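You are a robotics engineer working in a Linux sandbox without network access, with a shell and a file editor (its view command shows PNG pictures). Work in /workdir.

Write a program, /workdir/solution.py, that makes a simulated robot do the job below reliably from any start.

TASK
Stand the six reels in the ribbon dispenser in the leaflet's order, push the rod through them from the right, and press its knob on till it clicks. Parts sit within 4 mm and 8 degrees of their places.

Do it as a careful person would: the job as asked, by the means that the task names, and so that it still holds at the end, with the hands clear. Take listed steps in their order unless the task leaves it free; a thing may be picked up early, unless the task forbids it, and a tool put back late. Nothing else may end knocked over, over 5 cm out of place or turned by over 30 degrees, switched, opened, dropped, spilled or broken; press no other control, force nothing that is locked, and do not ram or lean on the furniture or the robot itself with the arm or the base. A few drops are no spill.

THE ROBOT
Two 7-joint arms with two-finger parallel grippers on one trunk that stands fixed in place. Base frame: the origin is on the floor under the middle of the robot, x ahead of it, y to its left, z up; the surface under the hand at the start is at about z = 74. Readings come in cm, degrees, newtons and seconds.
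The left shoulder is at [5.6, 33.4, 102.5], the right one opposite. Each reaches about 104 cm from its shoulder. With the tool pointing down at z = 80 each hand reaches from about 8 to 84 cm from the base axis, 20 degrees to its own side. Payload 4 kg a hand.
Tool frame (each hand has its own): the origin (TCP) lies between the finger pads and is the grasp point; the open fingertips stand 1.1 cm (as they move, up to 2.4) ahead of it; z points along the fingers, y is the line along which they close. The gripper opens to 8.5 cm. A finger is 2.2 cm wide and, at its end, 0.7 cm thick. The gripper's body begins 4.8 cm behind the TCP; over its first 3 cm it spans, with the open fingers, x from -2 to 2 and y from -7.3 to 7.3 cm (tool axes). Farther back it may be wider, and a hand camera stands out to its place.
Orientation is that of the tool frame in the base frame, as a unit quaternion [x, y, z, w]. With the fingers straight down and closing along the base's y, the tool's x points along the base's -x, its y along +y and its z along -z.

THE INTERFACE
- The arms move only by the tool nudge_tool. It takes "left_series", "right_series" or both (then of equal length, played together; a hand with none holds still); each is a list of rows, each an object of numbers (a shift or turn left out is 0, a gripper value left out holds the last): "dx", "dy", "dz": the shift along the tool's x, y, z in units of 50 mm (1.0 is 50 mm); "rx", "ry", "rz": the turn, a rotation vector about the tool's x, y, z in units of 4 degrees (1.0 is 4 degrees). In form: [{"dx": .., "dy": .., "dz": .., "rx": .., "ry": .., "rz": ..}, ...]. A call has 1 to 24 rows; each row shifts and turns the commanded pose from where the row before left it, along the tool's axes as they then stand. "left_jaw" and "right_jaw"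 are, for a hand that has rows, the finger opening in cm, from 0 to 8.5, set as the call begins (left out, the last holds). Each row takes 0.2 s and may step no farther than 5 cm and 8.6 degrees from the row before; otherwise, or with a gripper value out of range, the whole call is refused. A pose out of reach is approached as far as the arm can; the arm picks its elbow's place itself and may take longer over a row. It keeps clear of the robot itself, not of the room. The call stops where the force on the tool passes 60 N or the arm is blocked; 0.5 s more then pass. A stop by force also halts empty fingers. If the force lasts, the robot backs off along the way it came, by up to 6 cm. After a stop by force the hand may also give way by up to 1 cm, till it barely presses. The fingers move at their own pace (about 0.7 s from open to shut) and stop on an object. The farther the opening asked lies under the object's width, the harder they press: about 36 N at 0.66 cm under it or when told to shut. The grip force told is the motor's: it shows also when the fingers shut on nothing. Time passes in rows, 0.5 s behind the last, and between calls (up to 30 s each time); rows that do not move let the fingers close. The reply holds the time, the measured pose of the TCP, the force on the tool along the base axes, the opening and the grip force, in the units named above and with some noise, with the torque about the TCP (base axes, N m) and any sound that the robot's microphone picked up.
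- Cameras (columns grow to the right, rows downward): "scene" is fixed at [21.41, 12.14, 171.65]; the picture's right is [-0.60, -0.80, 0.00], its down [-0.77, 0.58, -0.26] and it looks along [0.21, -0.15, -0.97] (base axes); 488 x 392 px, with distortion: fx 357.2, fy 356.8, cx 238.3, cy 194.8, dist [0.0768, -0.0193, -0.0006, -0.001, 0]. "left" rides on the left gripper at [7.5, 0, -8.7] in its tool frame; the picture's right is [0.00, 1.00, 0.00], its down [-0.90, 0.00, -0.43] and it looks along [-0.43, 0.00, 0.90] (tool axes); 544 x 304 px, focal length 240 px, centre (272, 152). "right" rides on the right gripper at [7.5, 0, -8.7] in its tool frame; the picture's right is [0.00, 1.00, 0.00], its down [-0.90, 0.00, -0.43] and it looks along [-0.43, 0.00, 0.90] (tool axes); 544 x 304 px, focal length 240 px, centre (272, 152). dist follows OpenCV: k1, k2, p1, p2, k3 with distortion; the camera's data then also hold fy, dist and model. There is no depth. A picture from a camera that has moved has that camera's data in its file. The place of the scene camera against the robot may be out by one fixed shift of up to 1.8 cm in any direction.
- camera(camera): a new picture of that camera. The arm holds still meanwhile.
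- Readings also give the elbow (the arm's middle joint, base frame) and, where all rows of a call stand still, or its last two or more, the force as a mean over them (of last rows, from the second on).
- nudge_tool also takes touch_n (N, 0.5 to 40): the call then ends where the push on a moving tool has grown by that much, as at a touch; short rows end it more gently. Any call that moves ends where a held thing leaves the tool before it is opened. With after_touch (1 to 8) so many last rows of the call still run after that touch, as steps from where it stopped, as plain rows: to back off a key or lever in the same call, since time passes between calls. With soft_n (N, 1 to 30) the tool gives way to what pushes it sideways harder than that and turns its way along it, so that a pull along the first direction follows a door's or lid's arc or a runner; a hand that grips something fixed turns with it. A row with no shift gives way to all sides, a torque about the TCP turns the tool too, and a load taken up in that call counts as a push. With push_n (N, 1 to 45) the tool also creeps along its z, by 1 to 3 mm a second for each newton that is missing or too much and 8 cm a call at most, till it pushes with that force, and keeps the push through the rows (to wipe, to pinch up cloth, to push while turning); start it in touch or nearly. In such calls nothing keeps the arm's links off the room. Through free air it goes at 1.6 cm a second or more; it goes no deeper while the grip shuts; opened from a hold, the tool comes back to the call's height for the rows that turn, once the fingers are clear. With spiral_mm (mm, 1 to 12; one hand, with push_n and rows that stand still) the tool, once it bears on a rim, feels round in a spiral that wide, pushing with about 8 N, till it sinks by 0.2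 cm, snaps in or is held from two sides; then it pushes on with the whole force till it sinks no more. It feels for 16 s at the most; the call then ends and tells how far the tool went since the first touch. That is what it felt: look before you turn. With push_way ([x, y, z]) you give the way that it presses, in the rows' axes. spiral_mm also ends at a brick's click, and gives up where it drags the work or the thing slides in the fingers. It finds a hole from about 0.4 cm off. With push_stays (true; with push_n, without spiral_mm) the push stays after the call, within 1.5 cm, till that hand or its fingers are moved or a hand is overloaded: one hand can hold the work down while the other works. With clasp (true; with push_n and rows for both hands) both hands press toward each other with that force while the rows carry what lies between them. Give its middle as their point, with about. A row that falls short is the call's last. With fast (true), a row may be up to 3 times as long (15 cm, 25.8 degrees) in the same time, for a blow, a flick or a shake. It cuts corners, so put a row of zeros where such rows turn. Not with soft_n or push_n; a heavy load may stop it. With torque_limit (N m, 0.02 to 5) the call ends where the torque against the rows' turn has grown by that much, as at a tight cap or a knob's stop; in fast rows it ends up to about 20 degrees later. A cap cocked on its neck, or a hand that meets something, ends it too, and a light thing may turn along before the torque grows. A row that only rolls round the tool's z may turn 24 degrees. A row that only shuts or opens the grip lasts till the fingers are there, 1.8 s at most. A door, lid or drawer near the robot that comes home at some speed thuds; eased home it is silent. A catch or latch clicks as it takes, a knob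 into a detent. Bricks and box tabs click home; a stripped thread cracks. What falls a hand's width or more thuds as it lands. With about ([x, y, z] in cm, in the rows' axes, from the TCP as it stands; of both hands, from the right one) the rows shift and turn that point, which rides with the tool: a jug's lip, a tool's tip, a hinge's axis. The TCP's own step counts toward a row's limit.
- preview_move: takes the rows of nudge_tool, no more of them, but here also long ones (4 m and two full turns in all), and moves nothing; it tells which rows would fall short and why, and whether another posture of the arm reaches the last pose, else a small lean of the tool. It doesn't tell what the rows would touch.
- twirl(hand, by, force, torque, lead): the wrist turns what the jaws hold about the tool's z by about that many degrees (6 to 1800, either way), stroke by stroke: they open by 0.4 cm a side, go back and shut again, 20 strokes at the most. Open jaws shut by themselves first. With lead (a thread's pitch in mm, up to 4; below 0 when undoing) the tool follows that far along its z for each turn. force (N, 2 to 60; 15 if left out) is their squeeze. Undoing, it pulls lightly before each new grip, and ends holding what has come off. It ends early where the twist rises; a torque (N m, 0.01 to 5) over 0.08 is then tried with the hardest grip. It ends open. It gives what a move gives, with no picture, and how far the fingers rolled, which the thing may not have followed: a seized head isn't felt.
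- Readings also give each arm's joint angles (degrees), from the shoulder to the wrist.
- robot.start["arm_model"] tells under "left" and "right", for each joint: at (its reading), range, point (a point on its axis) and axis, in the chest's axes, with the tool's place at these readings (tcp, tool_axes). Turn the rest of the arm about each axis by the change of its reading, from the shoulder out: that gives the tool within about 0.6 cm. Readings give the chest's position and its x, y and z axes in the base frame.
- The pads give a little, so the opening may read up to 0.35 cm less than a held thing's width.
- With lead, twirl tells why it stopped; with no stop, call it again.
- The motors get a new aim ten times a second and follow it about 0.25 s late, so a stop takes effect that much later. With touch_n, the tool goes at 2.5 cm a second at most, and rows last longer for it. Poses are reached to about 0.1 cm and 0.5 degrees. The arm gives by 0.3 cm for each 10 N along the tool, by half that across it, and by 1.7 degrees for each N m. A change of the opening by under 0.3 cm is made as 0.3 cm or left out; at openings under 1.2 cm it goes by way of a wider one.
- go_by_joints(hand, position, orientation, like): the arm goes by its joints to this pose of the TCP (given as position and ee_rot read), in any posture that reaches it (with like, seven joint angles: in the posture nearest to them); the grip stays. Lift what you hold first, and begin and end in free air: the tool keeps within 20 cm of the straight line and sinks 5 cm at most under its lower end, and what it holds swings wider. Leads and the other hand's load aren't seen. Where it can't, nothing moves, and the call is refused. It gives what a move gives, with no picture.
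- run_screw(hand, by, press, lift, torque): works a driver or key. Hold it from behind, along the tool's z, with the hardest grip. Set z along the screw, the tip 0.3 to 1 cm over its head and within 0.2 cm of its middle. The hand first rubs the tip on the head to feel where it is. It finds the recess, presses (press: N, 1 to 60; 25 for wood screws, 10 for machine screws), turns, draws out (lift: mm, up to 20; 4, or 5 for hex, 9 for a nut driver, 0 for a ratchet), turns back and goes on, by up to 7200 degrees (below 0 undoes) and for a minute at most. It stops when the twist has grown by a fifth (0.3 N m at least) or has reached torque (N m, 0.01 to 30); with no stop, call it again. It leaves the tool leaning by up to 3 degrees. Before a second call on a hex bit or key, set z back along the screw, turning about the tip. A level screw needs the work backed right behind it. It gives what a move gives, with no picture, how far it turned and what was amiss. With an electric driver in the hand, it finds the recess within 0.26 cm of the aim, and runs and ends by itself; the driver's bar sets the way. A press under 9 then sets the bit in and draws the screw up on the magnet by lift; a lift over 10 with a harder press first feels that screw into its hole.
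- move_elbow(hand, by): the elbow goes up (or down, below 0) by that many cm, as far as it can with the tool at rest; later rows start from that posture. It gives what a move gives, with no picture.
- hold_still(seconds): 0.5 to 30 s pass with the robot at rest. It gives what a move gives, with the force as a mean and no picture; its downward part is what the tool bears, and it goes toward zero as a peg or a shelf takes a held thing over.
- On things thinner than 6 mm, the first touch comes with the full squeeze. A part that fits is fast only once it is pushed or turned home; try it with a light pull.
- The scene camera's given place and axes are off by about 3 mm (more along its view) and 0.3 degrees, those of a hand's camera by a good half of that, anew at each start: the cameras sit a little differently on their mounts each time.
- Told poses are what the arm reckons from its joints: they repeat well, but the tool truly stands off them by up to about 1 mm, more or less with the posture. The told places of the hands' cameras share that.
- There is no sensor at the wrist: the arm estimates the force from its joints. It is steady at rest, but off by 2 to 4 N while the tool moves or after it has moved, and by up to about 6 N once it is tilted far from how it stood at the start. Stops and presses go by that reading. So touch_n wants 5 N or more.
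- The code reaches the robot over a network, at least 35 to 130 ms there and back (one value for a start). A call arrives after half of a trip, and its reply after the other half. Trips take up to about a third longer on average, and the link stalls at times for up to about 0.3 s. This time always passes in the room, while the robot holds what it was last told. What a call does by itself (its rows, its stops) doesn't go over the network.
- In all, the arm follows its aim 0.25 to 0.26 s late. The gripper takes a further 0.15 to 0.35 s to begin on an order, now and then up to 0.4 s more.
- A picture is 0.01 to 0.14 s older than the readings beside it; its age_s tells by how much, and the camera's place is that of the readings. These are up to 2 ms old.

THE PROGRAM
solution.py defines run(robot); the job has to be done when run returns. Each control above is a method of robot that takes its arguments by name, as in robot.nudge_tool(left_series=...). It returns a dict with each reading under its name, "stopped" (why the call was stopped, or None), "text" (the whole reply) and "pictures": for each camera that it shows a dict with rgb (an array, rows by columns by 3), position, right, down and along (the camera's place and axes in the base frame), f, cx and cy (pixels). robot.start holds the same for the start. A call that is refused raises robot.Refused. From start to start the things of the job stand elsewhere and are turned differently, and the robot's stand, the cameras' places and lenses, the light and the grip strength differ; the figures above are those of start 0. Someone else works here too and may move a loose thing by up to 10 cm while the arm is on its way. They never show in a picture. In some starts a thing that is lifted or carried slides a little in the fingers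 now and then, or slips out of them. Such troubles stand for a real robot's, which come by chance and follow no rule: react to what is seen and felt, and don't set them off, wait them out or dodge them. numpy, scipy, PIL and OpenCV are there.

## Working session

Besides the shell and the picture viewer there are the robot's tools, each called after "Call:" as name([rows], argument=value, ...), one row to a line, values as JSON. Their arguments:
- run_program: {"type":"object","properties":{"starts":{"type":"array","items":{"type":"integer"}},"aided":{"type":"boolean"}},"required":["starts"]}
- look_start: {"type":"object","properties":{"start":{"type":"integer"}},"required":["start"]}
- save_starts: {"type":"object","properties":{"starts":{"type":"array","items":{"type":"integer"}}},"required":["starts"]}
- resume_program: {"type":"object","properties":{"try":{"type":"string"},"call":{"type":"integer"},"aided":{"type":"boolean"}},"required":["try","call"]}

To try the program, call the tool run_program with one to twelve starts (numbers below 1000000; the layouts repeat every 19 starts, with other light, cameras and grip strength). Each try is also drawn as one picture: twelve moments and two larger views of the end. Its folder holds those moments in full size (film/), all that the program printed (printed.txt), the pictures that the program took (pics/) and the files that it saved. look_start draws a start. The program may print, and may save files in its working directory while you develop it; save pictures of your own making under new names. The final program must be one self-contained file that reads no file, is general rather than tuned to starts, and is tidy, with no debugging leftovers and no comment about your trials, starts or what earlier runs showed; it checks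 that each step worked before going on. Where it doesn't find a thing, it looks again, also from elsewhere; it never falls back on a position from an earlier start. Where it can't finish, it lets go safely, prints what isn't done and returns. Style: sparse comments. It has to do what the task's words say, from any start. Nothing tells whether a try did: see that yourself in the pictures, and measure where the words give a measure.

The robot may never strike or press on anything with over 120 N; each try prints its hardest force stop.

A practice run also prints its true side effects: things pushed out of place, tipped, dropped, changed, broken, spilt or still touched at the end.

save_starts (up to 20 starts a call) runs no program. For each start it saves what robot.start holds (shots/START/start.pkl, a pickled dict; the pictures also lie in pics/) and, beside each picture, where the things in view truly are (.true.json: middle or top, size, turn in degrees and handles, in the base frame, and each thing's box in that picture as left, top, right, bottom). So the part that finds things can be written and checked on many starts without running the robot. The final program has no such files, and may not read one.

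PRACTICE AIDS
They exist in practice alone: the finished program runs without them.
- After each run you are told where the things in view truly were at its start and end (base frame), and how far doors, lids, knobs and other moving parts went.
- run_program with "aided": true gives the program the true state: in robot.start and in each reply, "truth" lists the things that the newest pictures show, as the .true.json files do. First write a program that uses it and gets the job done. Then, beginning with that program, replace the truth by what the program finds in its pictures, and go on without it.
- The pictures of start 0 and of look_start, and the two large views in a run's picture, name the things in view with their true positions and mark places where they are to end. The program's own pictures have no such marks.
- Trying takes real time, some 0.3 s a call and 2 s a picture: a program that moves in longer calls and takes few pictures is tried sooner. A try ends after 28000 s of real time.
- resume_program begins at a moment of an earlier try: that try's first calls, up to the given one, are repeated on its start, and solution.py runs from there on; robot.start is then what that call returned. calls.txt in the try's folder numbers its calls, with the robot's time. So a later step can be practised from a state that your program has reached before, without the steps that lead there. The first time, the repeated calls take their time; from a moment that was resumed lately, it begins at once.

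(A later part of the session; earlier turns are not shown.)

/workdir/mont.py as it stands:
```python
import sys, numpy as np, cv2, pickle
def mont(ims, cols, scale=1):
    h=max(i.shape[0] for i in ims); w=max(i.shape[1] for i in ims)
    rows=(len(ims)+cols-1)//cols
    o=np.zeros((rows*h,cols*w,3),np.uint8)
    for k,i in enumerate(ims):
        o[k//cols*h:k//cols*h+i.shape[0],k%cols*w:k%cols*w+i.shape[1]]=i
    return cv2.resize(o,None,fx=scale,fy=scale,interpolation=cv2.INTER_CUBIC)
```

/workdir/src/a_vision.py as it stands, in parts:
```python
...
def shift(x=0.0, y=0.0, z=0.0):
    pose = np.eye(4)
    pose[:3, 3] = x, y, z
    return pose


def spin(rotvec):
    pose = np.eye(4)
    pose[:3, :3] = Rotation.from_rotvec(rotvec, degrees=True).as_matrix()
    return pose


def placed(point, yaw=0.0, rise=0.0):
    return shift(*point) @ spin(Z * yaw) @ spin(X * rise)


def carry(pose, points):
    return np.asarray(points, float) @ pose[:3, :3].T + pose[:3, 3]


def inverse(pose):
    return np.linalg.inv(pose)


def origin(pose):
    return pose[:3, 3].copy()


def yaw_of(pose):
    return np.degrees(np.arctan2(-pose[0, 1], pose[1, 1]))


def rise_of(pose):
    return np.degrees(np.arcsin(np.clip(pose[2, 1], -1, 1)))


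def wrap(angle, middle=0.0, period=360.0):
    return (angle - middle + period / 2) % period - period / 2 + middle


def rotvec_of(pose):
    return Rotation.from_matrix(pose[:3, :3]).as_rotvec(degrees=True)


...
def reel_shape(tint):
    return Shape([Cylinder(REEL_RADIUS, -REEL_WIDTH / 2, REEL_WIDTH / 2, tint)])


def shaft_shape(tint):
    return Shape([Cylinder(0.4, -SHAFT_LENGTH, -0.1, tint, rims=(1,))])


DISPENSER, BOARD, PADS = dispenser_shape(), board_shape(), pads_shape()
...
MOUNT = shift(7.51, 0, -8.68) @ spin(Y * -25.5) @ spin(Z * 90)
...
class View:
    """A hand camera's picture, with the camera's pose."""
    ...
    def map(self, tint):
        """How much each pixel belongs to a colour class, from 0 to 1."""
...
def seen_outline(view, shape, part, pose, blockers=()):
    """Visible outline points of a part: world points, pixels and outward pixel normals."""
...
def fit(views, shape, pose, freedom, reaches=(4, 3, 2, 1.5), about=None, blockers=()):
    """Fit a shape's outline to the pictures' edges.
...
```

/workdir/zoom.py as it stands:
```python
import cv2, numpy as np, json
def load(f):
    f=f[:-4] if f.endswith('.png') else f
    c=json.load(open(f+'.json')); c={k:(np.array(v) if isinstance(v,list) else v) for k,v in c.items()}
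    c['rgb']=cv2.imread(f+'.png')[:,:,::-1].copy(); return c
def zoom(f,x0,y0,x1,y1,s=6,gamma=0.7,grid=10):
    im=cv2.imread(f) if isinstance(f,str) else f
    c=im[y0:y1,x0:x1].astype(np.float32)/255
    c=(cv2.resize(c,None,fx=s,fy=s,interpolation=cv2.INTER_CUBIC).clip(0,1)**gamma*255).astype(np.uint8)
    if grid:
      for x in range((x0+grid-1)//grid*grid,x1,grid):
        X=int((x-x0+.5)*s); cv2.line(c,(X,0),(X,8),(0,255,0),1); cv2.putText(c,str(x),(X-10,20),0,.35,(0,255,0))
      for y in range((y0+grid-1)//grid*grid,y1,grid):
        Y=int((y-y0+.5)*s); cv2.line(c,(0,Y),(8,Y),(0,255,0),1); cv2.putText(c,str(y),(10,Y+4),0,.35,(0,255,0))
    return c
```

View /workdir/pics/m1.png

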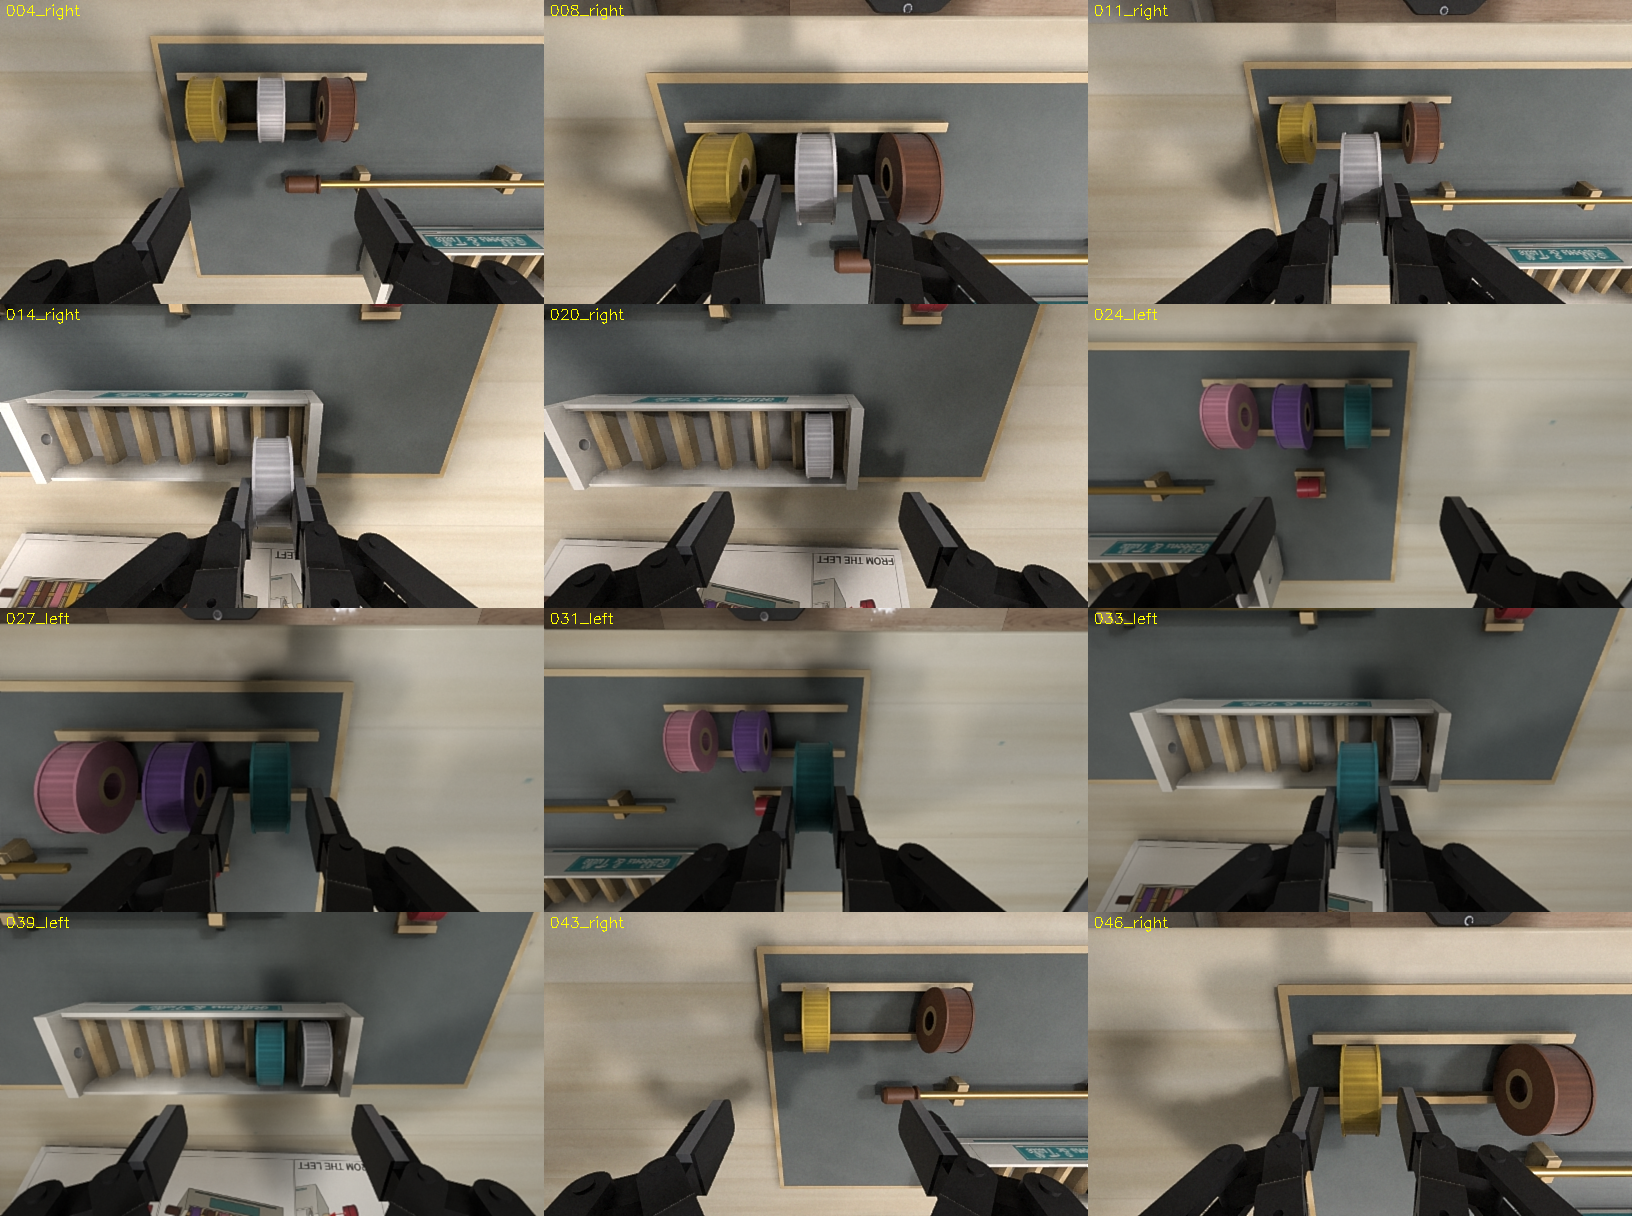

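View /workdir/pics/m2.png

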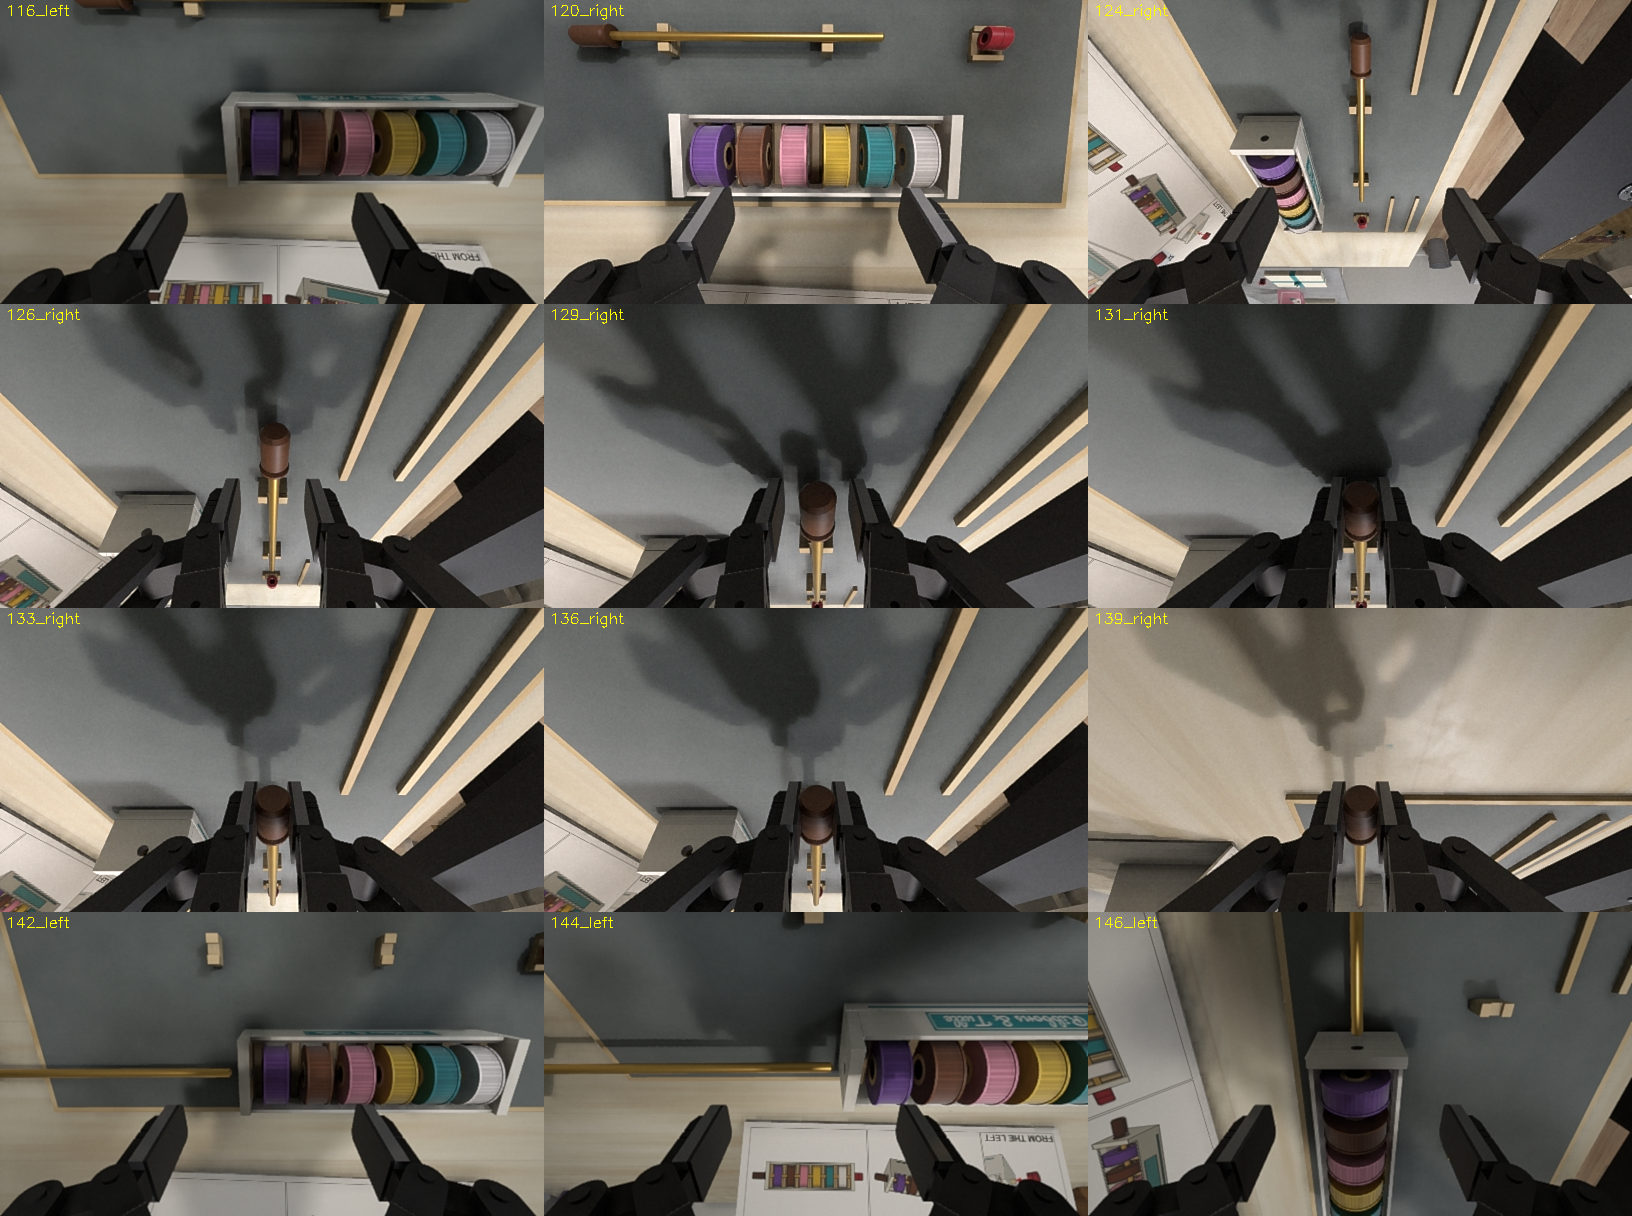

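```bash
cd /workdir && python3 -c "
import pickle,numpy as np
for i in (0,1,7,20,33):
    s=pickle.load(open(f'shots/{i}/start.pkl','rb'))
    print(i,[k for k in s if 'chest' in k],s['chest position'],s['left_position'],s['right_position'],s['arm_model']['right'] if i==0 else '', s['arm_model']['right']['joints'][1] if 'joints' in s['arm_model']['right'] else '')
"; cat shots/0/pics/000_right.true.json | head -c 1500; sed -n 1,200p runs/004_start0/solution.py | tail -45
```

```text
0 ['chest position', 'chest axes'] [0.01, -0.0, 102.48] [44.45, 31.31, 107.69] [43.03, -16.2, 105.41] {'at': [-7.46, 18.72, -43.76, 88.02, 13.17, 78.52, 142.71], 'range': [[-175.0, 175.0], [-126.0, 126.0], [-175.0, 175.0], [2.0, 145.0], [-175.0, 175.0], [-117.0, 117.0], [-175.0, 175.0]], 'point': [[6.0, -33.0, -12.84], [5.93, -33.53, 0.0], [12.54, -35.04, 19.93], [18.88, -35.41, 39.99], [34.76, -22.49, 35.99], [43.0, -16.18, 33.88], [43.0, -16.18, 17.13]], 'axis': [[0.0, 0.0, 1.0], [0.1299, 0.9915, 0.0], [-0.3182, 0.0417, -0.9471], [-0.5557, 0.8012, 0.222], [-0.7786, -0.5951, 0.1989], [-0.6075, 0.7943, -0.0014], [-0.001, 0.001, 1.0]], 'slides': [False, False, False, False, False, False, False], 'tcp': [43.02, -16.19, 2.93], 'tool_axes': [[-1.0, -0.0021, -0.001], [-0.0021, 1.0, -0.001], [0.001, -0.001, -1.0]]} 
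1 ['chest position', 'chest axes'] [0.01, -0.02, 102.48] [45.63, 29.54, 109.06] [45.37, -7.56, 102.89]  
7 ['chest position', 'chest axes'] [0.0, 0.02, 102.46] [51.66, 16.93, 100.27] [48.35, -24.79, 103.58]  
20 ['chest position', 'chest axes'] [0.0, 0.0, 102.46] [46.41, 28.26, 104.71] [45.48, -6.92, 105.45]  
33 ['chest position', 'chest axes'] [-0.0, -0.01, 102.46] [49.7, 21.98, 99.74] [51.81, -16.56, 100.37]  
{"time_s": 0.0, "things": [{"name": "ribbon dispenser", "centre": [55.4, -5.5, 77.3], "size": [23.4, 6.8, 5.5], "yaw": -90.0, "tilt": 0, "foot_top_z": [74.6, 80.1], "box": [266, 141, 413, 190]}, {"name": "white tulle reel", "centre": [37.1, -28.8, 77.3], "size": [5.4, 5.4, 2.0], "yaw": 0.0, "tilt": 90, "foot_top_z": [74.5, 80.1], "box": [168, 28, 196, 70]}, {"name": "teal tulle reel", "centre": [37.1, 16.0, 77.3], "size": [5.4, 5.4, 2.0], "yaw": 0.0, "tilt": 90, "foot_top_z": [74.5, 80.1], "box": [477, 29, 526, 71]}, {"name": "yellow satin reel", "centre": [37.1, -34.0, 77.3], "size": [5.4, 5.4, 2.0], "yaw": 0.0, "tilt": 90, "foot_top_z": [74.5, 80.1], "box": [128, 28, 162, 70]}, {"name": "pink lace reel", "centre": [37.1, 5.6, 77.3], "size": [5.4, 5.4, 2.0], "yaw": 0.0, "tilt": 90, "foot_top_z": [74.5, 80.1], "box": [408, 29, 447, 70]}, {"name": "brown velvet reel", "centre": [37.1, -23.6, 77.3], "size": [5.4, 5.4, 2.0], "yaw": 0.0, "tilt": 90, "foot_top_z": [74.5, 80.1], "box": [208, 28, 230, 70]}, {"name": "purple satin reel", "centre": [37.1, 10.8, 77.3], "size": [5.4, 5.4, 2.0], "yaw": 0.0, "tilt": 90, "foot_top_z": [74.5, 80.1], "box": [442, 29, 487, 71]}, {"name": "dispenser rod", "centre": [44.9, -13.4, 76.6], "size": [2.0, 2.0, 28.0], "yaw": -180.0, "tilt": 90, "foot_top_z": [75.4, 77.8], "box": [200, 97, 379, 109]}, {"name": "rod knob", "centre": [44.8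, 11.0, 76.2], "size": [2.0, 2.0, 2.2], "yaw": 160.0, "tilt": 93, "foot_top_z": [75.0, 77.4], "box": [432, 96, 453,         h='left' if C[1]>-9 else 'right'
        if last and last!=h: b.go(last,[45,30 if last=='left' else -38,100],0)
        last=h
        b.go(h,[C[0]+2,C[1],88],0,jaw=8.5)
        b.cam(h)
        b.go(h,[C[0],C[1],84],0,jaw=4)
        b.go(h,[C[0],C[1],80.8],0,step=1.5)
        b.cam(h)
        b.jaw(h,1.3)
        b.go(h,[C[0],C[1],88],0,step=2)
        b.cam(h)
        y=D[1]+(2.5-k)*3.3
        b.go(h,[D[0],y,88.5],0,step=3)
        b.cam(h)
        b.go(h,[D[0],y,83.1],0,step=1,touch_n=8)
        b.jaw(h,2.5)
        b.go(h,[D[0],y,88],0,step=2)
        b.jaw(h,8.5)
        b.cam(h)
        print(col,[t for n,t in T.items() if n.startswith(col)][0],y)
    b.go('left',[45,30,100],0)
    h='right'
    b.look(h,D,0,20,22)
    Rd=np.array(T['dispenser rod']['centre']); G=Rd+[0,-14+1.5,0]
    z=ori(-270,-25)[:,2]
    b.go(h,G+[0,0,15],-270,-25)
    b.cam(h)
    b.go(h,G-z*0.9+[0,0,4],-270,-25,jaw=3.5)
    b.cam(h)
    b.go(h,G-z*0.9,-270,-25,step=1,touch_n=8)
    b.cam(h)
    b.jaw(h,0)
    b.cam(h)
    b.go(h,G-z*0.9+[0,0,3],-270,-25,step=1)
    b.cam(h); print(T['dispenser rod'])
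    b.still(h,10)
    b.cam(h); print(T['dispenser rod'])
    H=np.array([D[0],D[1]-11.7-26.5-1,78.5])
    b.go(h,[G[0],H[1],80.5],-270,-25,step=2)
    b.go(h,H-z*.9,-270,-25,step=2)
    b.cam(h); print(T['dispenser rod'])
    b.look('left',D+[0,-14,1],0,10,20)
    b.look('left',D+[0,-14,1],0,-20,18)
    b.look('left',D+[0,-10,1],90,0,18)
    b.cam('scene')
```

```bash
cd /workdir && cat > src/b_motion.py <<'EOF'


DOWN = spin(Y * 180)
WRIST_BACK, WRIST_REACH = 31.0, 70.0


class Trouble(Exception):
    """A step that did not work."""


def facing(point, yaw, tilt=0.0, lean=0.0):
    """A tool pose: fingers down, tipped by `tilt` round their closing line and by `lean` across it."""
    return shift(*point) @ spin(Z * yaw) @ spin(X * lean) @ spin(Y * tilt) @ DOWN


def watching(point, distance, yaw, tilt=0.0, lean=0.0):
    """The tool pose from which its camera looks at a point."""
    turn = facing((0, 0, 0), yaw, tilt, lean)
    return shift(*(point - carry(turn @ MOUNT, Z * distance))) @ turn


class Rig:
    def __init__(self, robot):
        self.robot, self.reply = robot, robot.start
        self.left, self.right = Hand(self, "left"), Hand(self, "right")


class Hand:
    def __init__(self, rig, side):
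        self.rig, self.side, self.sign = rig, side, 1 if side == "left" else -1
        self.shoulder = np.array(rig.reply["chest position"]) + rig.reply["arm_model"][side]["point"][1]
        self.aim, self.mount, self.mat_chroma = self.pose, MOUNT, (0, 0)
        self.calibrate(rig.reply["pictures"][side])

    def reading(self, name):
        return self.rig.reply[f"{self.side}_{name}"]

    @property
    def pose(self):
        return shift(*self.reading("position")) @ spin(Rotation.from_quat(self.reading("ee_rot")).as_rotvec(degrees=True))

    @property
    def opening(self):
        return self.reading("opening")

    def calibrate(self, picture):
        """Find how the camera sits on the hand from the open fingers in its picture."""
        view = View(picture, np.eye(4), MOUNT, self.opening)
        view.free[:] = 1
        pads, support = fit([view], PADS, np.eye(4), [0.12, 0.12, 0.17, 0.1, 0.1, 0.1], (8, 6, 4, 3, 2, 1.5), MOUNT)
        if support > 0.7:
            self.mount = inverse(pads) @ MOUNT
        return support > 0.7

    def look(self):
        picture = self.rig.robot.camera(camera=self.side)["pictures"][self.side]
        return View(picture, self.pose, self.mount, self.opening, self.mat_chroma)

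    def angles(self, pose):
        yaw, lean, tilt = Rotation.from_matrix((pose @ DOWN)[:3, :3]).as_euler("ZXY", degrees=True)
        return np.array([wrap(yaw, 140 * self.sign), tilt, lean])

    def stretch(self, pose):
        """How far the wrist would be beyond its easy reach."""
        return np.linalg.norm(carry(pose, -Z * WRIST_BACK) - self.shoulder) - WRIST_REACH

    def move(self, *goals, jaw=None, step=4.5, rest=0, **options):
        """Go through the goals; tells whether the move ran to its end."""
        path = [self.aim]
        for goal in goals or [self.aim]:
            start, way = origin(path[-1]), origin(goal) - origin(path[-1])
            angles, turn = self.angles(path[-1]), self.angles(goal) - self.angles(path[-1])
            count = int(max(np.linalg.norm(way) / step, np.linalg.norm(turn) / 7.5)) + 1
            path += [facing(start + way * k / count, *(angles + turn * k / count)) for k in range(1, count + 1)]
        path += path[-1:] * rest
        if jaw is not None:
            options[f"{self.side}_jaw"] = jaw
        while len(path) > 1:
            steps = [inverse(a) @ b for a, b in zip(path[:24], path[1:25])]
            rows = [dict(zip(("dx", "dy", "dz", "rx", "ry", "rz"), map(float, np.r_[origin(s) / 5, rotvec_of(s) / 4])))
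                    for s in steps]
            self.rig.reply = self.rig.robot.nudge_tool(**{f"{self.side}_series": rows}, **options)
            path = path[len(rows):]
            self.aim = path[0]
            off = inverse(self.aim) @ self.pose
            if self.rig.reply["stopped"] or np.linalg.norm(origin(off)) > 0.8 or np.linalg.norm(rotvec_of(off)) > 3:
                self.aim = self.pose
                return False
        return True
EOF
cat > src/x_rod.py <<'EOF'

def dbg(name, v, items, s=2):
    im=v.rgb[:,:,::-1].clip(0,255).astype(np.uint8).copy()
    im=cv2.resize(im,None,fx=s,fy=s,interpolation=cv2.INTER_CUBIC)
    for sh,pose,*bl in items:
        for part in sh.parts:
            for q in seen_outline(v,sh,part,pose,*bl)[1]: cv2.circle(im,tuple(((q+.5)*s*16).astype(int)),12,(0,255,0),-1,cv2.LINE_AA,4)
    cv2.imwrite(name+'.png',im)
def say(rig,h,tag=''):
    r=rig.reply
    snd=[l for l in r['text'].split('\n') if not l.startswith(('left','right','chest','time'))]
    print(tag,h.side,origin(h.pose),h.angles(h.pose),'F',h.reading('force'),'T',h.reading('ft_torque'),'open',h.opening,h.reading('grasp_force'),snd)
def tr(robot,*names):
    T={t['name']:t for t in robot.camera(camera='scene').get('truth',[])}
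    for n in T:
        if any(k in n for k in names): print('   truth',n,T[n]['centre'],T[n]['yaw'],T[n]['tilt'])
    return T
def run(robot):
    np.set_printoptions(suppress=True,precision=3,linewidth=200)
    import pickle
    s0=pickle.load(open('/workdir/shots/0/start.pkl','rb'))
    for k in ('arm_model','pictures'): robot.start[k]=s0[k]
    rig=Rig(robot); L,R=rig.left,rig.right
    T=tr(robot,'dispenser')
    D=placed(np.array(T['ribbon dispenser']['centre'])+[0,0,1.2],0)
    rod=placed(np.array(T['dispenser rod']['centre'])+[0,14,0])
    SH=shaft_shape('brass')
    reels=[(reel_shape(None),D@shift(0,(2.5-k)*3.4,0)) for k in range(6)]
    n=[0]
    def measure(D,rod,y=-14):
        vs=[]
        for tilt,dist in ((12,20),(-20,18)):
            L.move(watching(carry(D,[0,y,0]),dist,yaw_of(D),tilt),rest=2); vs.append(L.look())
        D,s=fit(vs,DISPENSER,D,[.5,.5,.2,0,0,2],(6,4,3,2,1.5),blockers=reels)
        print('disp',origin(D),yaw_of(D),s)
        for v in vs:
            d,s=fit([v],DISPENSER,D,[.1,.1,.1,.1,.1,.1],(2,1.5,1.5),about=v.eye,blockers=reels)
            print('  anchor',origin(inverse(D)@d@shift(0,-11.7,0)),s)
            v.eye=D@inverse(d)@v.eye
        rod,s=fit(vs,SH,rod,[.5,.5,.5,2,0,2],(8,6,4,3,2,1.5),blockers=[(DISPENSER,D)]+reels)
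        rel=inverse(D)@rod
        print('rod rel',origin(rel),yaw_of(rel),rise_of(rel),s)
        for v in vs: dbg(f'dbg{n[0]}',v,[(DISPENSER,D,reels),(SH,rod,[(DISPENSER,D)])]); n[0]+=1
        return D,rod
    L.move(L.aim@shift(0,0,-5)); L.move(watching(carry(D,[0,-14,0]),22,0,0))
    D,rod=measure(D,rod)
    grip=inverse(R.pose)@rod
    def goto(y,**k):
        goal=D@shift(0,y,0)
        return R.move(goal@inverse(grip),rest=2,**k)
    def trim(y):
        for i in range(4):
            e=carry(D,[0,y,0])-origin(R.pose@grip)
            print('   trim',e)
            if np.hypot(e[0],e[2])<.025: break
            R.move(shift(*(e*.7))@R.aim,rest=2)
    goto(-12.3); trim(-12.3)
    D,rod=measure(D,R.pose@grip); grip=inverse(R.pose)@rod
    trim(-12.3)
    for y in (-11.5,-10.5,-8,-4,0,4,9,10.3):
        cur=carry(inverse(D),origin(R.pose@grip))
        R.move(shift(*(D[:3,1]*(y-cur[1])))@R.aim,step=.4,rest=3,touch_n=8); say(rig,R,y); print('    tip',origin(inverse(D)@R.pose@grip),rise_of(R.pose@grip),yaw_of(R.pose@grip))
        tr(robot,'dispenser')
    L.move(watching(carry(D,[0,9,0]),16,yaw_of(D),15),rest=2); L.look()
    for y in (11,12,12.6,12.9,13.1):
        cur=carry(inverse(D),origin(R.pose@grip))
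        R.move(shift(*(D[:3,1]*(y-cur[1])))@R.aim,step=.3,rest=3,touch_n=8); say(rig,R,y); print('    tip',origin(inverse(D)@R.pose@grip),rise_of(R.pose@grip),yaw_of(R.pose@grip))
        tr(robot,'dispenser')
    L.look()
EOF
cat src/a_vision.py src/b_motion.py src/x_rod.py > solution.py
```

```text
(no output)
```

Call:
resume_program(try="004_start0", call=121, aided=true)

```text
start 0: the program ran to its end; ended at 222 s after 45 calls; force stops 0; side effects: reel rod is still touched; picture: runs/007_start0/film.png
truly, at the start (base frame, cm): ribbon dispenser middle [55.4, -5.5, 77.3], turned -90.0 degrees; white tulle reel middle [37.1, -28.8, 77.3], turned 0.0 degrees; teal tulle reel middle [37.1, 16.0, 77.3], turned 0.0 degrees; yellow satin reel middle [37.1, -34.0, 77.3], turned 0.0 degrees; pink lace reel middle [37.1, 5.6, 77.3], turned 0.0 degrees; brown velvet reel middle [37.1, -23.6, 77.3], turned 0.0 degrees; purple satin reel middle [37.1, 10.8, 77.3], turned 0.0 degrees; dispenser rod middle [44.9, -13.4, 76.6], turned -180.0 degrees; rod knob middle [44.8, 11.0, 76.2], turned 160.0 degrees; reel project board middle [46.4, -9.0, 75.3], turned -90.0 degrees; dispenser leaflet middle [80.2, -8.1, 87.3], turned -92.0 degrees
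truly, at the end (base frame, cm): ribbon dispenser middle [55.4, 4.3, 77.3], turned -88.0 degrees; white tulle reel middle [55.2, 12.7, 78.4], turned 2.0 degrees; teal tulle reel middle [55.4, 9.3, 78.4], turned 2.0 degrees; yellow satin reel middle [55.4, 6.6, 79.1], turned 35.0 degrees; pink lace reel middle [55.6, 2.6, 78.6], turned -2.0 degrees; brown velvet reel middle [55.7, -0.7, 78.4], turned 2.0 degrees; purple satin reel middle [55.9, -4.3, 78.5], turned 2.0 degrees; dispenser rod middle [55.8, -6.6, 78.5], turned -169.0 degrees; rod knob middle [44.8, 11.1, 76.2], turned 160.0 degrees; reel project board middle [46.4, -9.0, 75.3], turned -90.0 degrees; dispenser leaflet middle [80.2, -8.1, 87.3], turned -92.0 degrees
534  0.202] 0.5268363502329282 -0.17314590789515574
   truth ribbon dispenser [55.4, 4.3, 77.3] -87.0 0
   truth dispenser rod [55.8, -11.1, 78.3] -173.0 88
   truth dispenser leaflet [80.2, -8.1, 87.3] -92.0 0
10.3 right [ 55.83 -23.02  78.61] [-269.824  -25.91     0.043] F [-0.3, -1.1, -1.5] T [0.06, -0.13, -0.01] open 1.76 36.0 ["stopped in row 6 (right hand): the force on the tool changed by as much as was asked (hand on the other arm); the commanded pose now lies on the row's line, as far along as the tool got"]
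    tip [-0.139  9.54   0.398] 1.1951565754400177 0.3700001942287422
   truth ribbon dispenser [55.4, 4.3, 77.3] -87.0 0
   truth dispenser rod [55.8, -10.1, 78.3] -170.0 87
   truth dispenser leaflet [80.2, -8.1, 87.3] -92.0 0
11 right [ 55.85 -21.49  78.64] [-269.611  -25.99     0.243] F [-0.8, -1.9, 1.0] T [0.25, -0.26, -0.01] open 1.76 35.3 []
    tip [-0.227 11.069  0.466] 1.2755501379124148 0.5780564329144262
   truth ribbon dispenser [55.4, 4.3, 77.3] -87.0 0
   truth dispenser rod [55.8, -8.6, 78.4] -170.0 87
   truth dispenser leaflet [80.2, -8.1, 87.3] -92.0 0
12 right [ 55.86 -20.61  78.75] [-269.569  -25.813    0.067] F [-1.6, -3.8, 1.2] T [0.09, -0.22, 0.28] open 1.76 35.8 []
    tip [-0.24  11.947  0.492] 1.0983338450498932 0.624406135151806
   truth ribbon dispenser [55.4, 4.3, 77.3] -88.0 0
   truth dispenser rod [55.8, -7.7, 78.4] -171.0 88
   truth dispenser leaflet [80.2, -8.1, 87.3] -92.0 0
12.6 right [ 55.85 -19.85  78.7 ] [-269.903  -26.244    0.061] F [0.0, -0.4, 1.3] T [0.06, -0.16, 0.12] open 1.76 35.6 []
    tip [-0.095 12.712  0.646] 1.5293000975110973 0.29050446254135986
   truth ribbon dispenser [55.4, 4.3, 77.3] -88.0 0
   truth dispenser rod [55.8, -7.0, 78.4] -169.0 87
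   truth dispenser leaflet [80.2, -8.1, 87.3] -92.0 0
12.9 right [ 55.79 -19.73  78.71] [-269.903  -26.087    0.061] F [-0.8, -0.2, -0.1] T [-0.02, -0.26, 0.03] open 1.76 35.8 []
    tip [-0.155 12.831  0.581] 1.3713930066960207 0.2906017673568691
   truth ribbon dispenser [55.4, 4.3, 77.3] -88.0 0
   truth dispenser rod [55.8, -6.8, 78.4] -170.0 87
   truth dispenser leaflet [80.2, -8.1, 87.3] -92.0 0
13.1 right [ 55.82 -19.46  78.7 ] [-269.903  -26.244    0.061] F [0.7, -0.1, 0.9] T [-0.05, -0.15, 0.22] open 1.76 35.3 []
    tip [-0.126 13.102  0.646] 1.5293000975110973 0.29050446254135986
   truth ribbon dispenser [55.4, 4.3, 77.3] -88.0 0
   truth dispenser rod [55.8, -6.6, 78.5] -169.0 87
   truth dispenser leaflet [80.2, -8.1, 87.3] -92.0 0
```

```bash
cd /workdir && cat runs/007_start0/printed.txt | grep -v leaflet | cut -c1-330 | head -60; ls runs/007_start0; python3 -c "
import cv2
from mont import mont
cv2.imwrite('pics/m1.png',mont([cv2.imread(f'runs/007_start0/dbg{k}.png') for k in range(4)],2,.8))"
```

```text
   truth ribbon dispenser [55.4, -5.5, 77.3] -90.0 0
   truth dispenser rod [55.4, -32.1, 78.5] 179.0 90
disp [55.68  -5.469 78.077] -0.28095425005626473 0.8277634961439588
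  anchor [  0.012 -11.708  -0.025] 0.9128440366972477
  anchor [  0.076 -11.682  -0.051] 0.8497109826589595
rod rel [ -0.309 -12.528   0.22 ] 0.672678386182815 0.03908808514579929 0.8211678832116789
   trim [ 0.01   0.038 -0.003]
disp [55.722 -5.435 77.754] -0.2391541125367633 0.6612021857923497
  anchor [ -0.045 -11.756   0.191] 0.9045226130653267
  anchor [ -0.014 -11.656   0.02 ] 0.7365269461077845
rod rel [ -0.051 -12.315   0.449] -0.3306678128122421 0.0348799896184489 0.8371212121212122
   trim [ 0.051  0.015 -0.449]
   trim [ 0.061 -0.005 -0.129]
   trim [ 0.045 -0.086 -0.019]
   trim [-0.029  0.055 -0.049]
-11.5 right [ 55.5  -44.13  78.77] [-270.589  -24.829   -0.036] F [0.4, -3.8, -1.1] T [0.14, -0.15, 0.01] open 1.76 35.7 []
    tip [ -0.018 -11.583   0.046] 0.11383112857703546 -0.39403859887121917
   truth ribbon dispenser [55.4, -5.5, 77.3] -90.0 0
   truth dispenser rod [55.7, -31.2, 77.8] 177.0 91
-10.5 right [ 55.49 -43.08  78.71] [-270.747  -24.829   -0.001] F [-0.2, -2.3, 1.4] T [-0.32, -0.34, -0.1] open 1.76 35.7 []
    tip [  0.042 -10.533  -0.014] 0.11377258345688518 -0.5523868201838621
   truth ribbon dispenser [55.4, -4.5, 77.3] -90.0 0
   truth dispenser rod [55.7, -30.2, 77.8] 178.0 90
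-8 right [ 55.54 -40.54  78.86] [-270.86   -24.813   -0.142] F [0.5, -4.0, -0.8] T [0.0, -0.36, -0.15] open 1.76 36.1 []
    tip [ 0.138 -7.994  0.128] 0.09694341724283054 -0.6655135925428212
   truth ribbon dispenser [55.5, -2.0, 77.3] -89.0 0
   truth dispenser rod [55.8, -27.7, 78.1] -179.0 89
-4 right [ 55.53 -36.49  78.79] [-270.843  -24.733   -0.064] F [1.6, -4.7, -0.6] T [0.04, 0.04, -0.2] open 1.76 36.3 []
    tip [ 0.101 -3.945  0.021] 0.01750962171666853 -0.6484219690745349
   truth ribbon dispenser [55.4, 2.1, 77.3] -88.0 0
   truth dispenser rod [55.8, -23.6, 78.3] -175.0 88
0 right [ 55.62 -32.39  78.68] [-270.544  -24.654   -0.213] F [-0.3, -0.1, -1.0] T [-0.26, -0.11, 0.0] open 1.76 35.9 []
    tip [ 0.035  0.154 -0.127] -0.06158161652995175 -0.3495057814951676
   truth ribbon dispenser [55.4, 4.3, 77.3] -87.0 0
   truth dispenser rod [55.8, -19.5, 78.2] -174.0 88
4 right [ 55.69 -28.58  78.75] [-270.563  -25.085   -0.29 ] F [-1.0, -0.2, -0.1] T [-0.17, -0.32, -0.15] open 1.76 36.0 []
    tip [0.099 3.972 0.147] 0.3691078540066501 -0.3661401926135337
   truth ribbon dispenser [55.4, 4.3, 77.3] -87.0 0
   truth dispenser rod [55.9, -15.7, 78.3] -174.0 88
9 right [ 55.69 -24.02  78.73] [-270.369  -25.243   -0.166] F [0.7, -1.0, -0.4] T [0.0, 0.09, -0.05] open 1.76 35.9 ["stopped in row 14 (right hand): the force on the tool changed by as much as was asked; the commanded pose now lies on the row's line, as far along as the tool got"]
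    tip [-0.014  8.534  0.202] 0.5268363502329282 -0.17314590789515574
   truth ribbon dispenser [55.4, 4.3, 77.3] -87.0 0
   truth dispenser rod [55.8, -11.1, 78.3] -173.0 88
10.3 right [ 55.83 -23.02  78.61] [-269.824  -25.91     0.043] F [-0.3, -1.1, -1.5] T [0.06, -0.13, -0.01] open 1.76 36.0 ["stopped in row 6 (right hand): the force on the tool changed by as much as was asked (hand on the other arm); the commanded pose now lies on the row's line, as far along as the tool got"]
    tip [-0.139  9.54   0.398] 1.1951565754400177 0.3700001942287422
   truth ribbon dispenser [55.4, 4.3, 77.3] -87.0 0
   truth dispenser rod [55.8, -10.1, 78.3] -170.0 87
11 right [ 55.85 -21.49  78.64] [-269.611  -25.99     0.243] F [-0.8, -1.9, 1.0] T [0.25, -0.26, -0.01] open 1.76 35.3 []
    tip [-0.227 11.069  0.466] 1.2755501379124148 0.5780564329144262
   truth ribbon dispenser [55.4, 4.3, 77.3] -87.0 0
   truth dispenser rod [55.8, -8.6, 78.4] -170.0 87
12 right [ 55.86 -20.61  78.75] [-269.569  -25.813    0.067] F [-1.6, -3.8, 1.2] T [0.09, -0.22, 0.28] open 1.76 35.8 []
    tip [-0.24  11.947  0.492] 1.0983338450498932 0.624406135151806
   truth ribbon dispenser [55.4, 4.3, 77.3] -88.0 0
   truth dispenser rod [55.8, -7.7, 78.4] -171.0 88
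12.6 right [ 55.85 -19.85  78.7 ] [-269.903  -26.244    0.061] F [0.0, -0.4, 1.3] T [0.06, -0.16, 0.12] open 1.76 35.6 []
    tip [-0.095 12.712  0.646] 1.5293000975110973 0.29050446254135986
   truth ribbon dispenser [55.4, 4.3, 77.3] -88.0 0
   truth dispenser rod [55.8, -7.0, 78.4] -169.0 87
12.9 right [ 55.79 -19.73  78.71] [-269.903  -26.087    0.061] F [-0.8, -0.2, -0.1] T [-0.02, -0.26, 0.03] open 1.76 35.8 []
calls.txt
dbg0.png
dbg1.png
dbg2.png
dbg3.png
film
film.png
pics
printed.txt
solution.py
```

View /workdir/pics/m1.png

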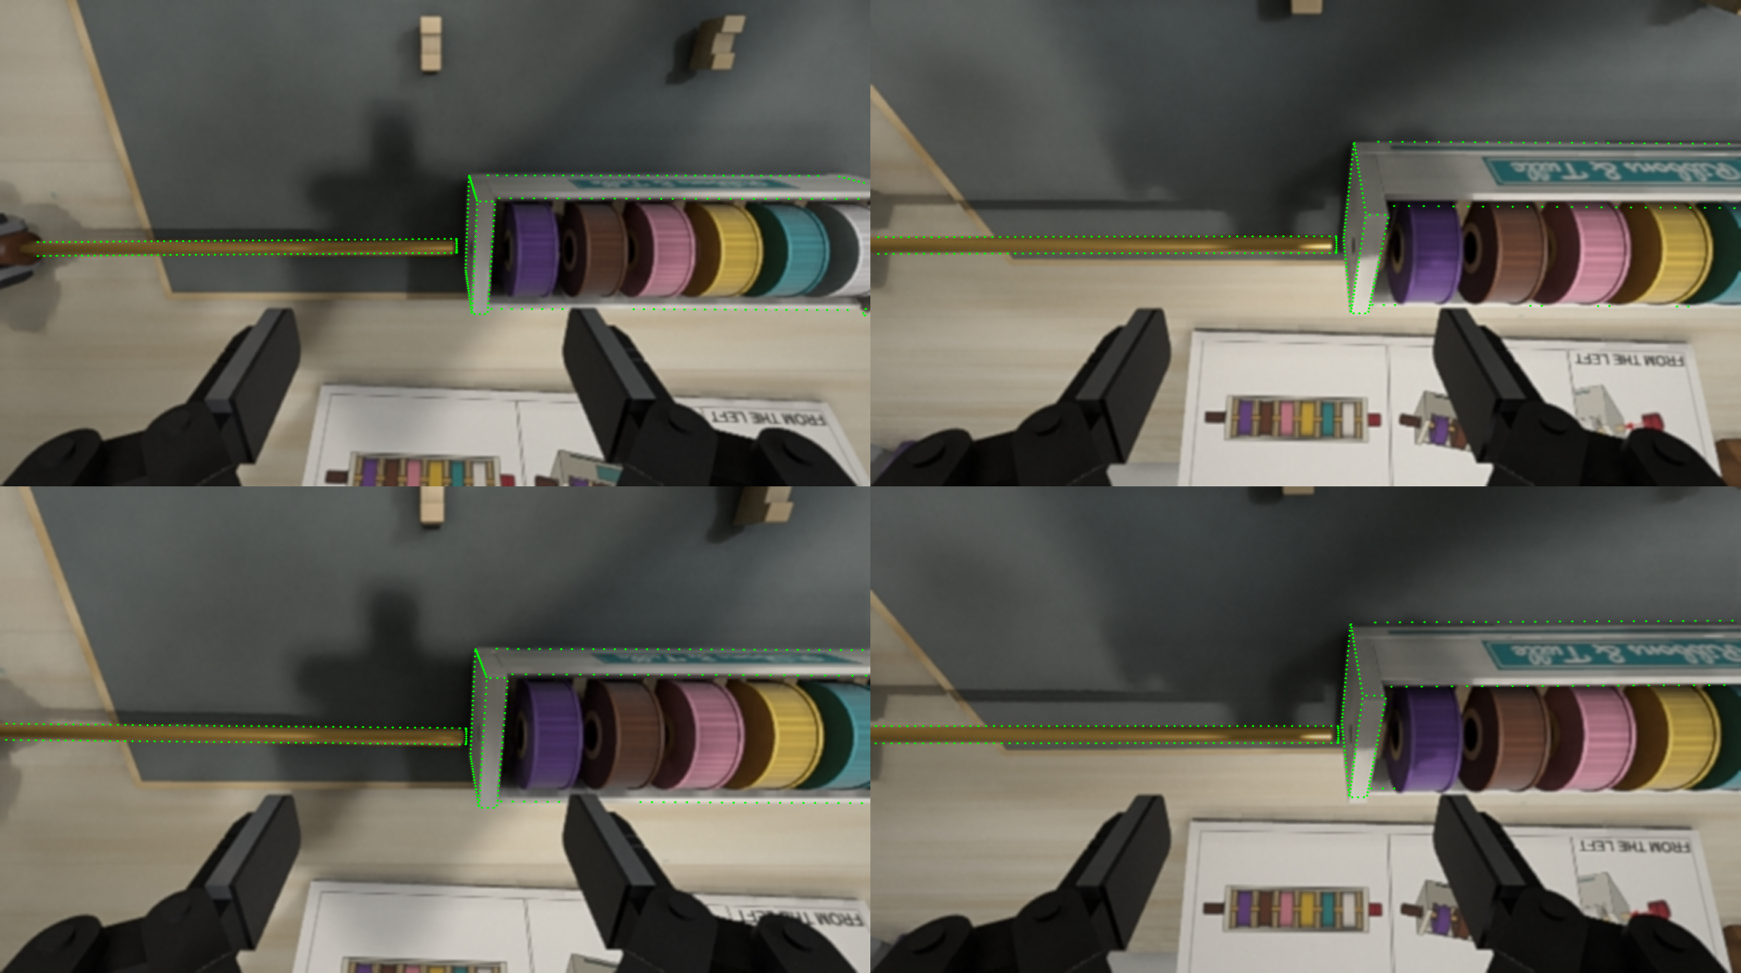

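```bash
cd /workdir && ls runs/007_start0/pics | grep png | tr '\n' ' '; python3 -c "
import cv2,glob
from mont import mont
from zoom import zoom
fs=sorted(glob.glob('runs/003_start1/pics/*right.png'))[1:]
def L(f):
    im=cv2.imread(f); cv2.putText(im,f.split('/')[-1][:-4],(5,15),0,.5,(0,255,255)); return im
cv2.imwrite('pics/m1.png',mont([L(f) for f in fs[:12]],3))
cv2.imwrite('pics/m2.png',zoom('runs/004_start0/pics/144_left.png',270,70,544,210,6,1))
"
```

```text
148_scene.png 152_left.png 154_left.png 158_left.png 160_left.png 166_scene.png 168_scene.png 170_scene.png 172_scene.png 174_scene.png 176_scene.png 178_scene.png 180_scene.png 182_left.png 184_scene.png 186_scene.png 188_scene.png 190_scene.png 192_scene.png 193_left.png 
```

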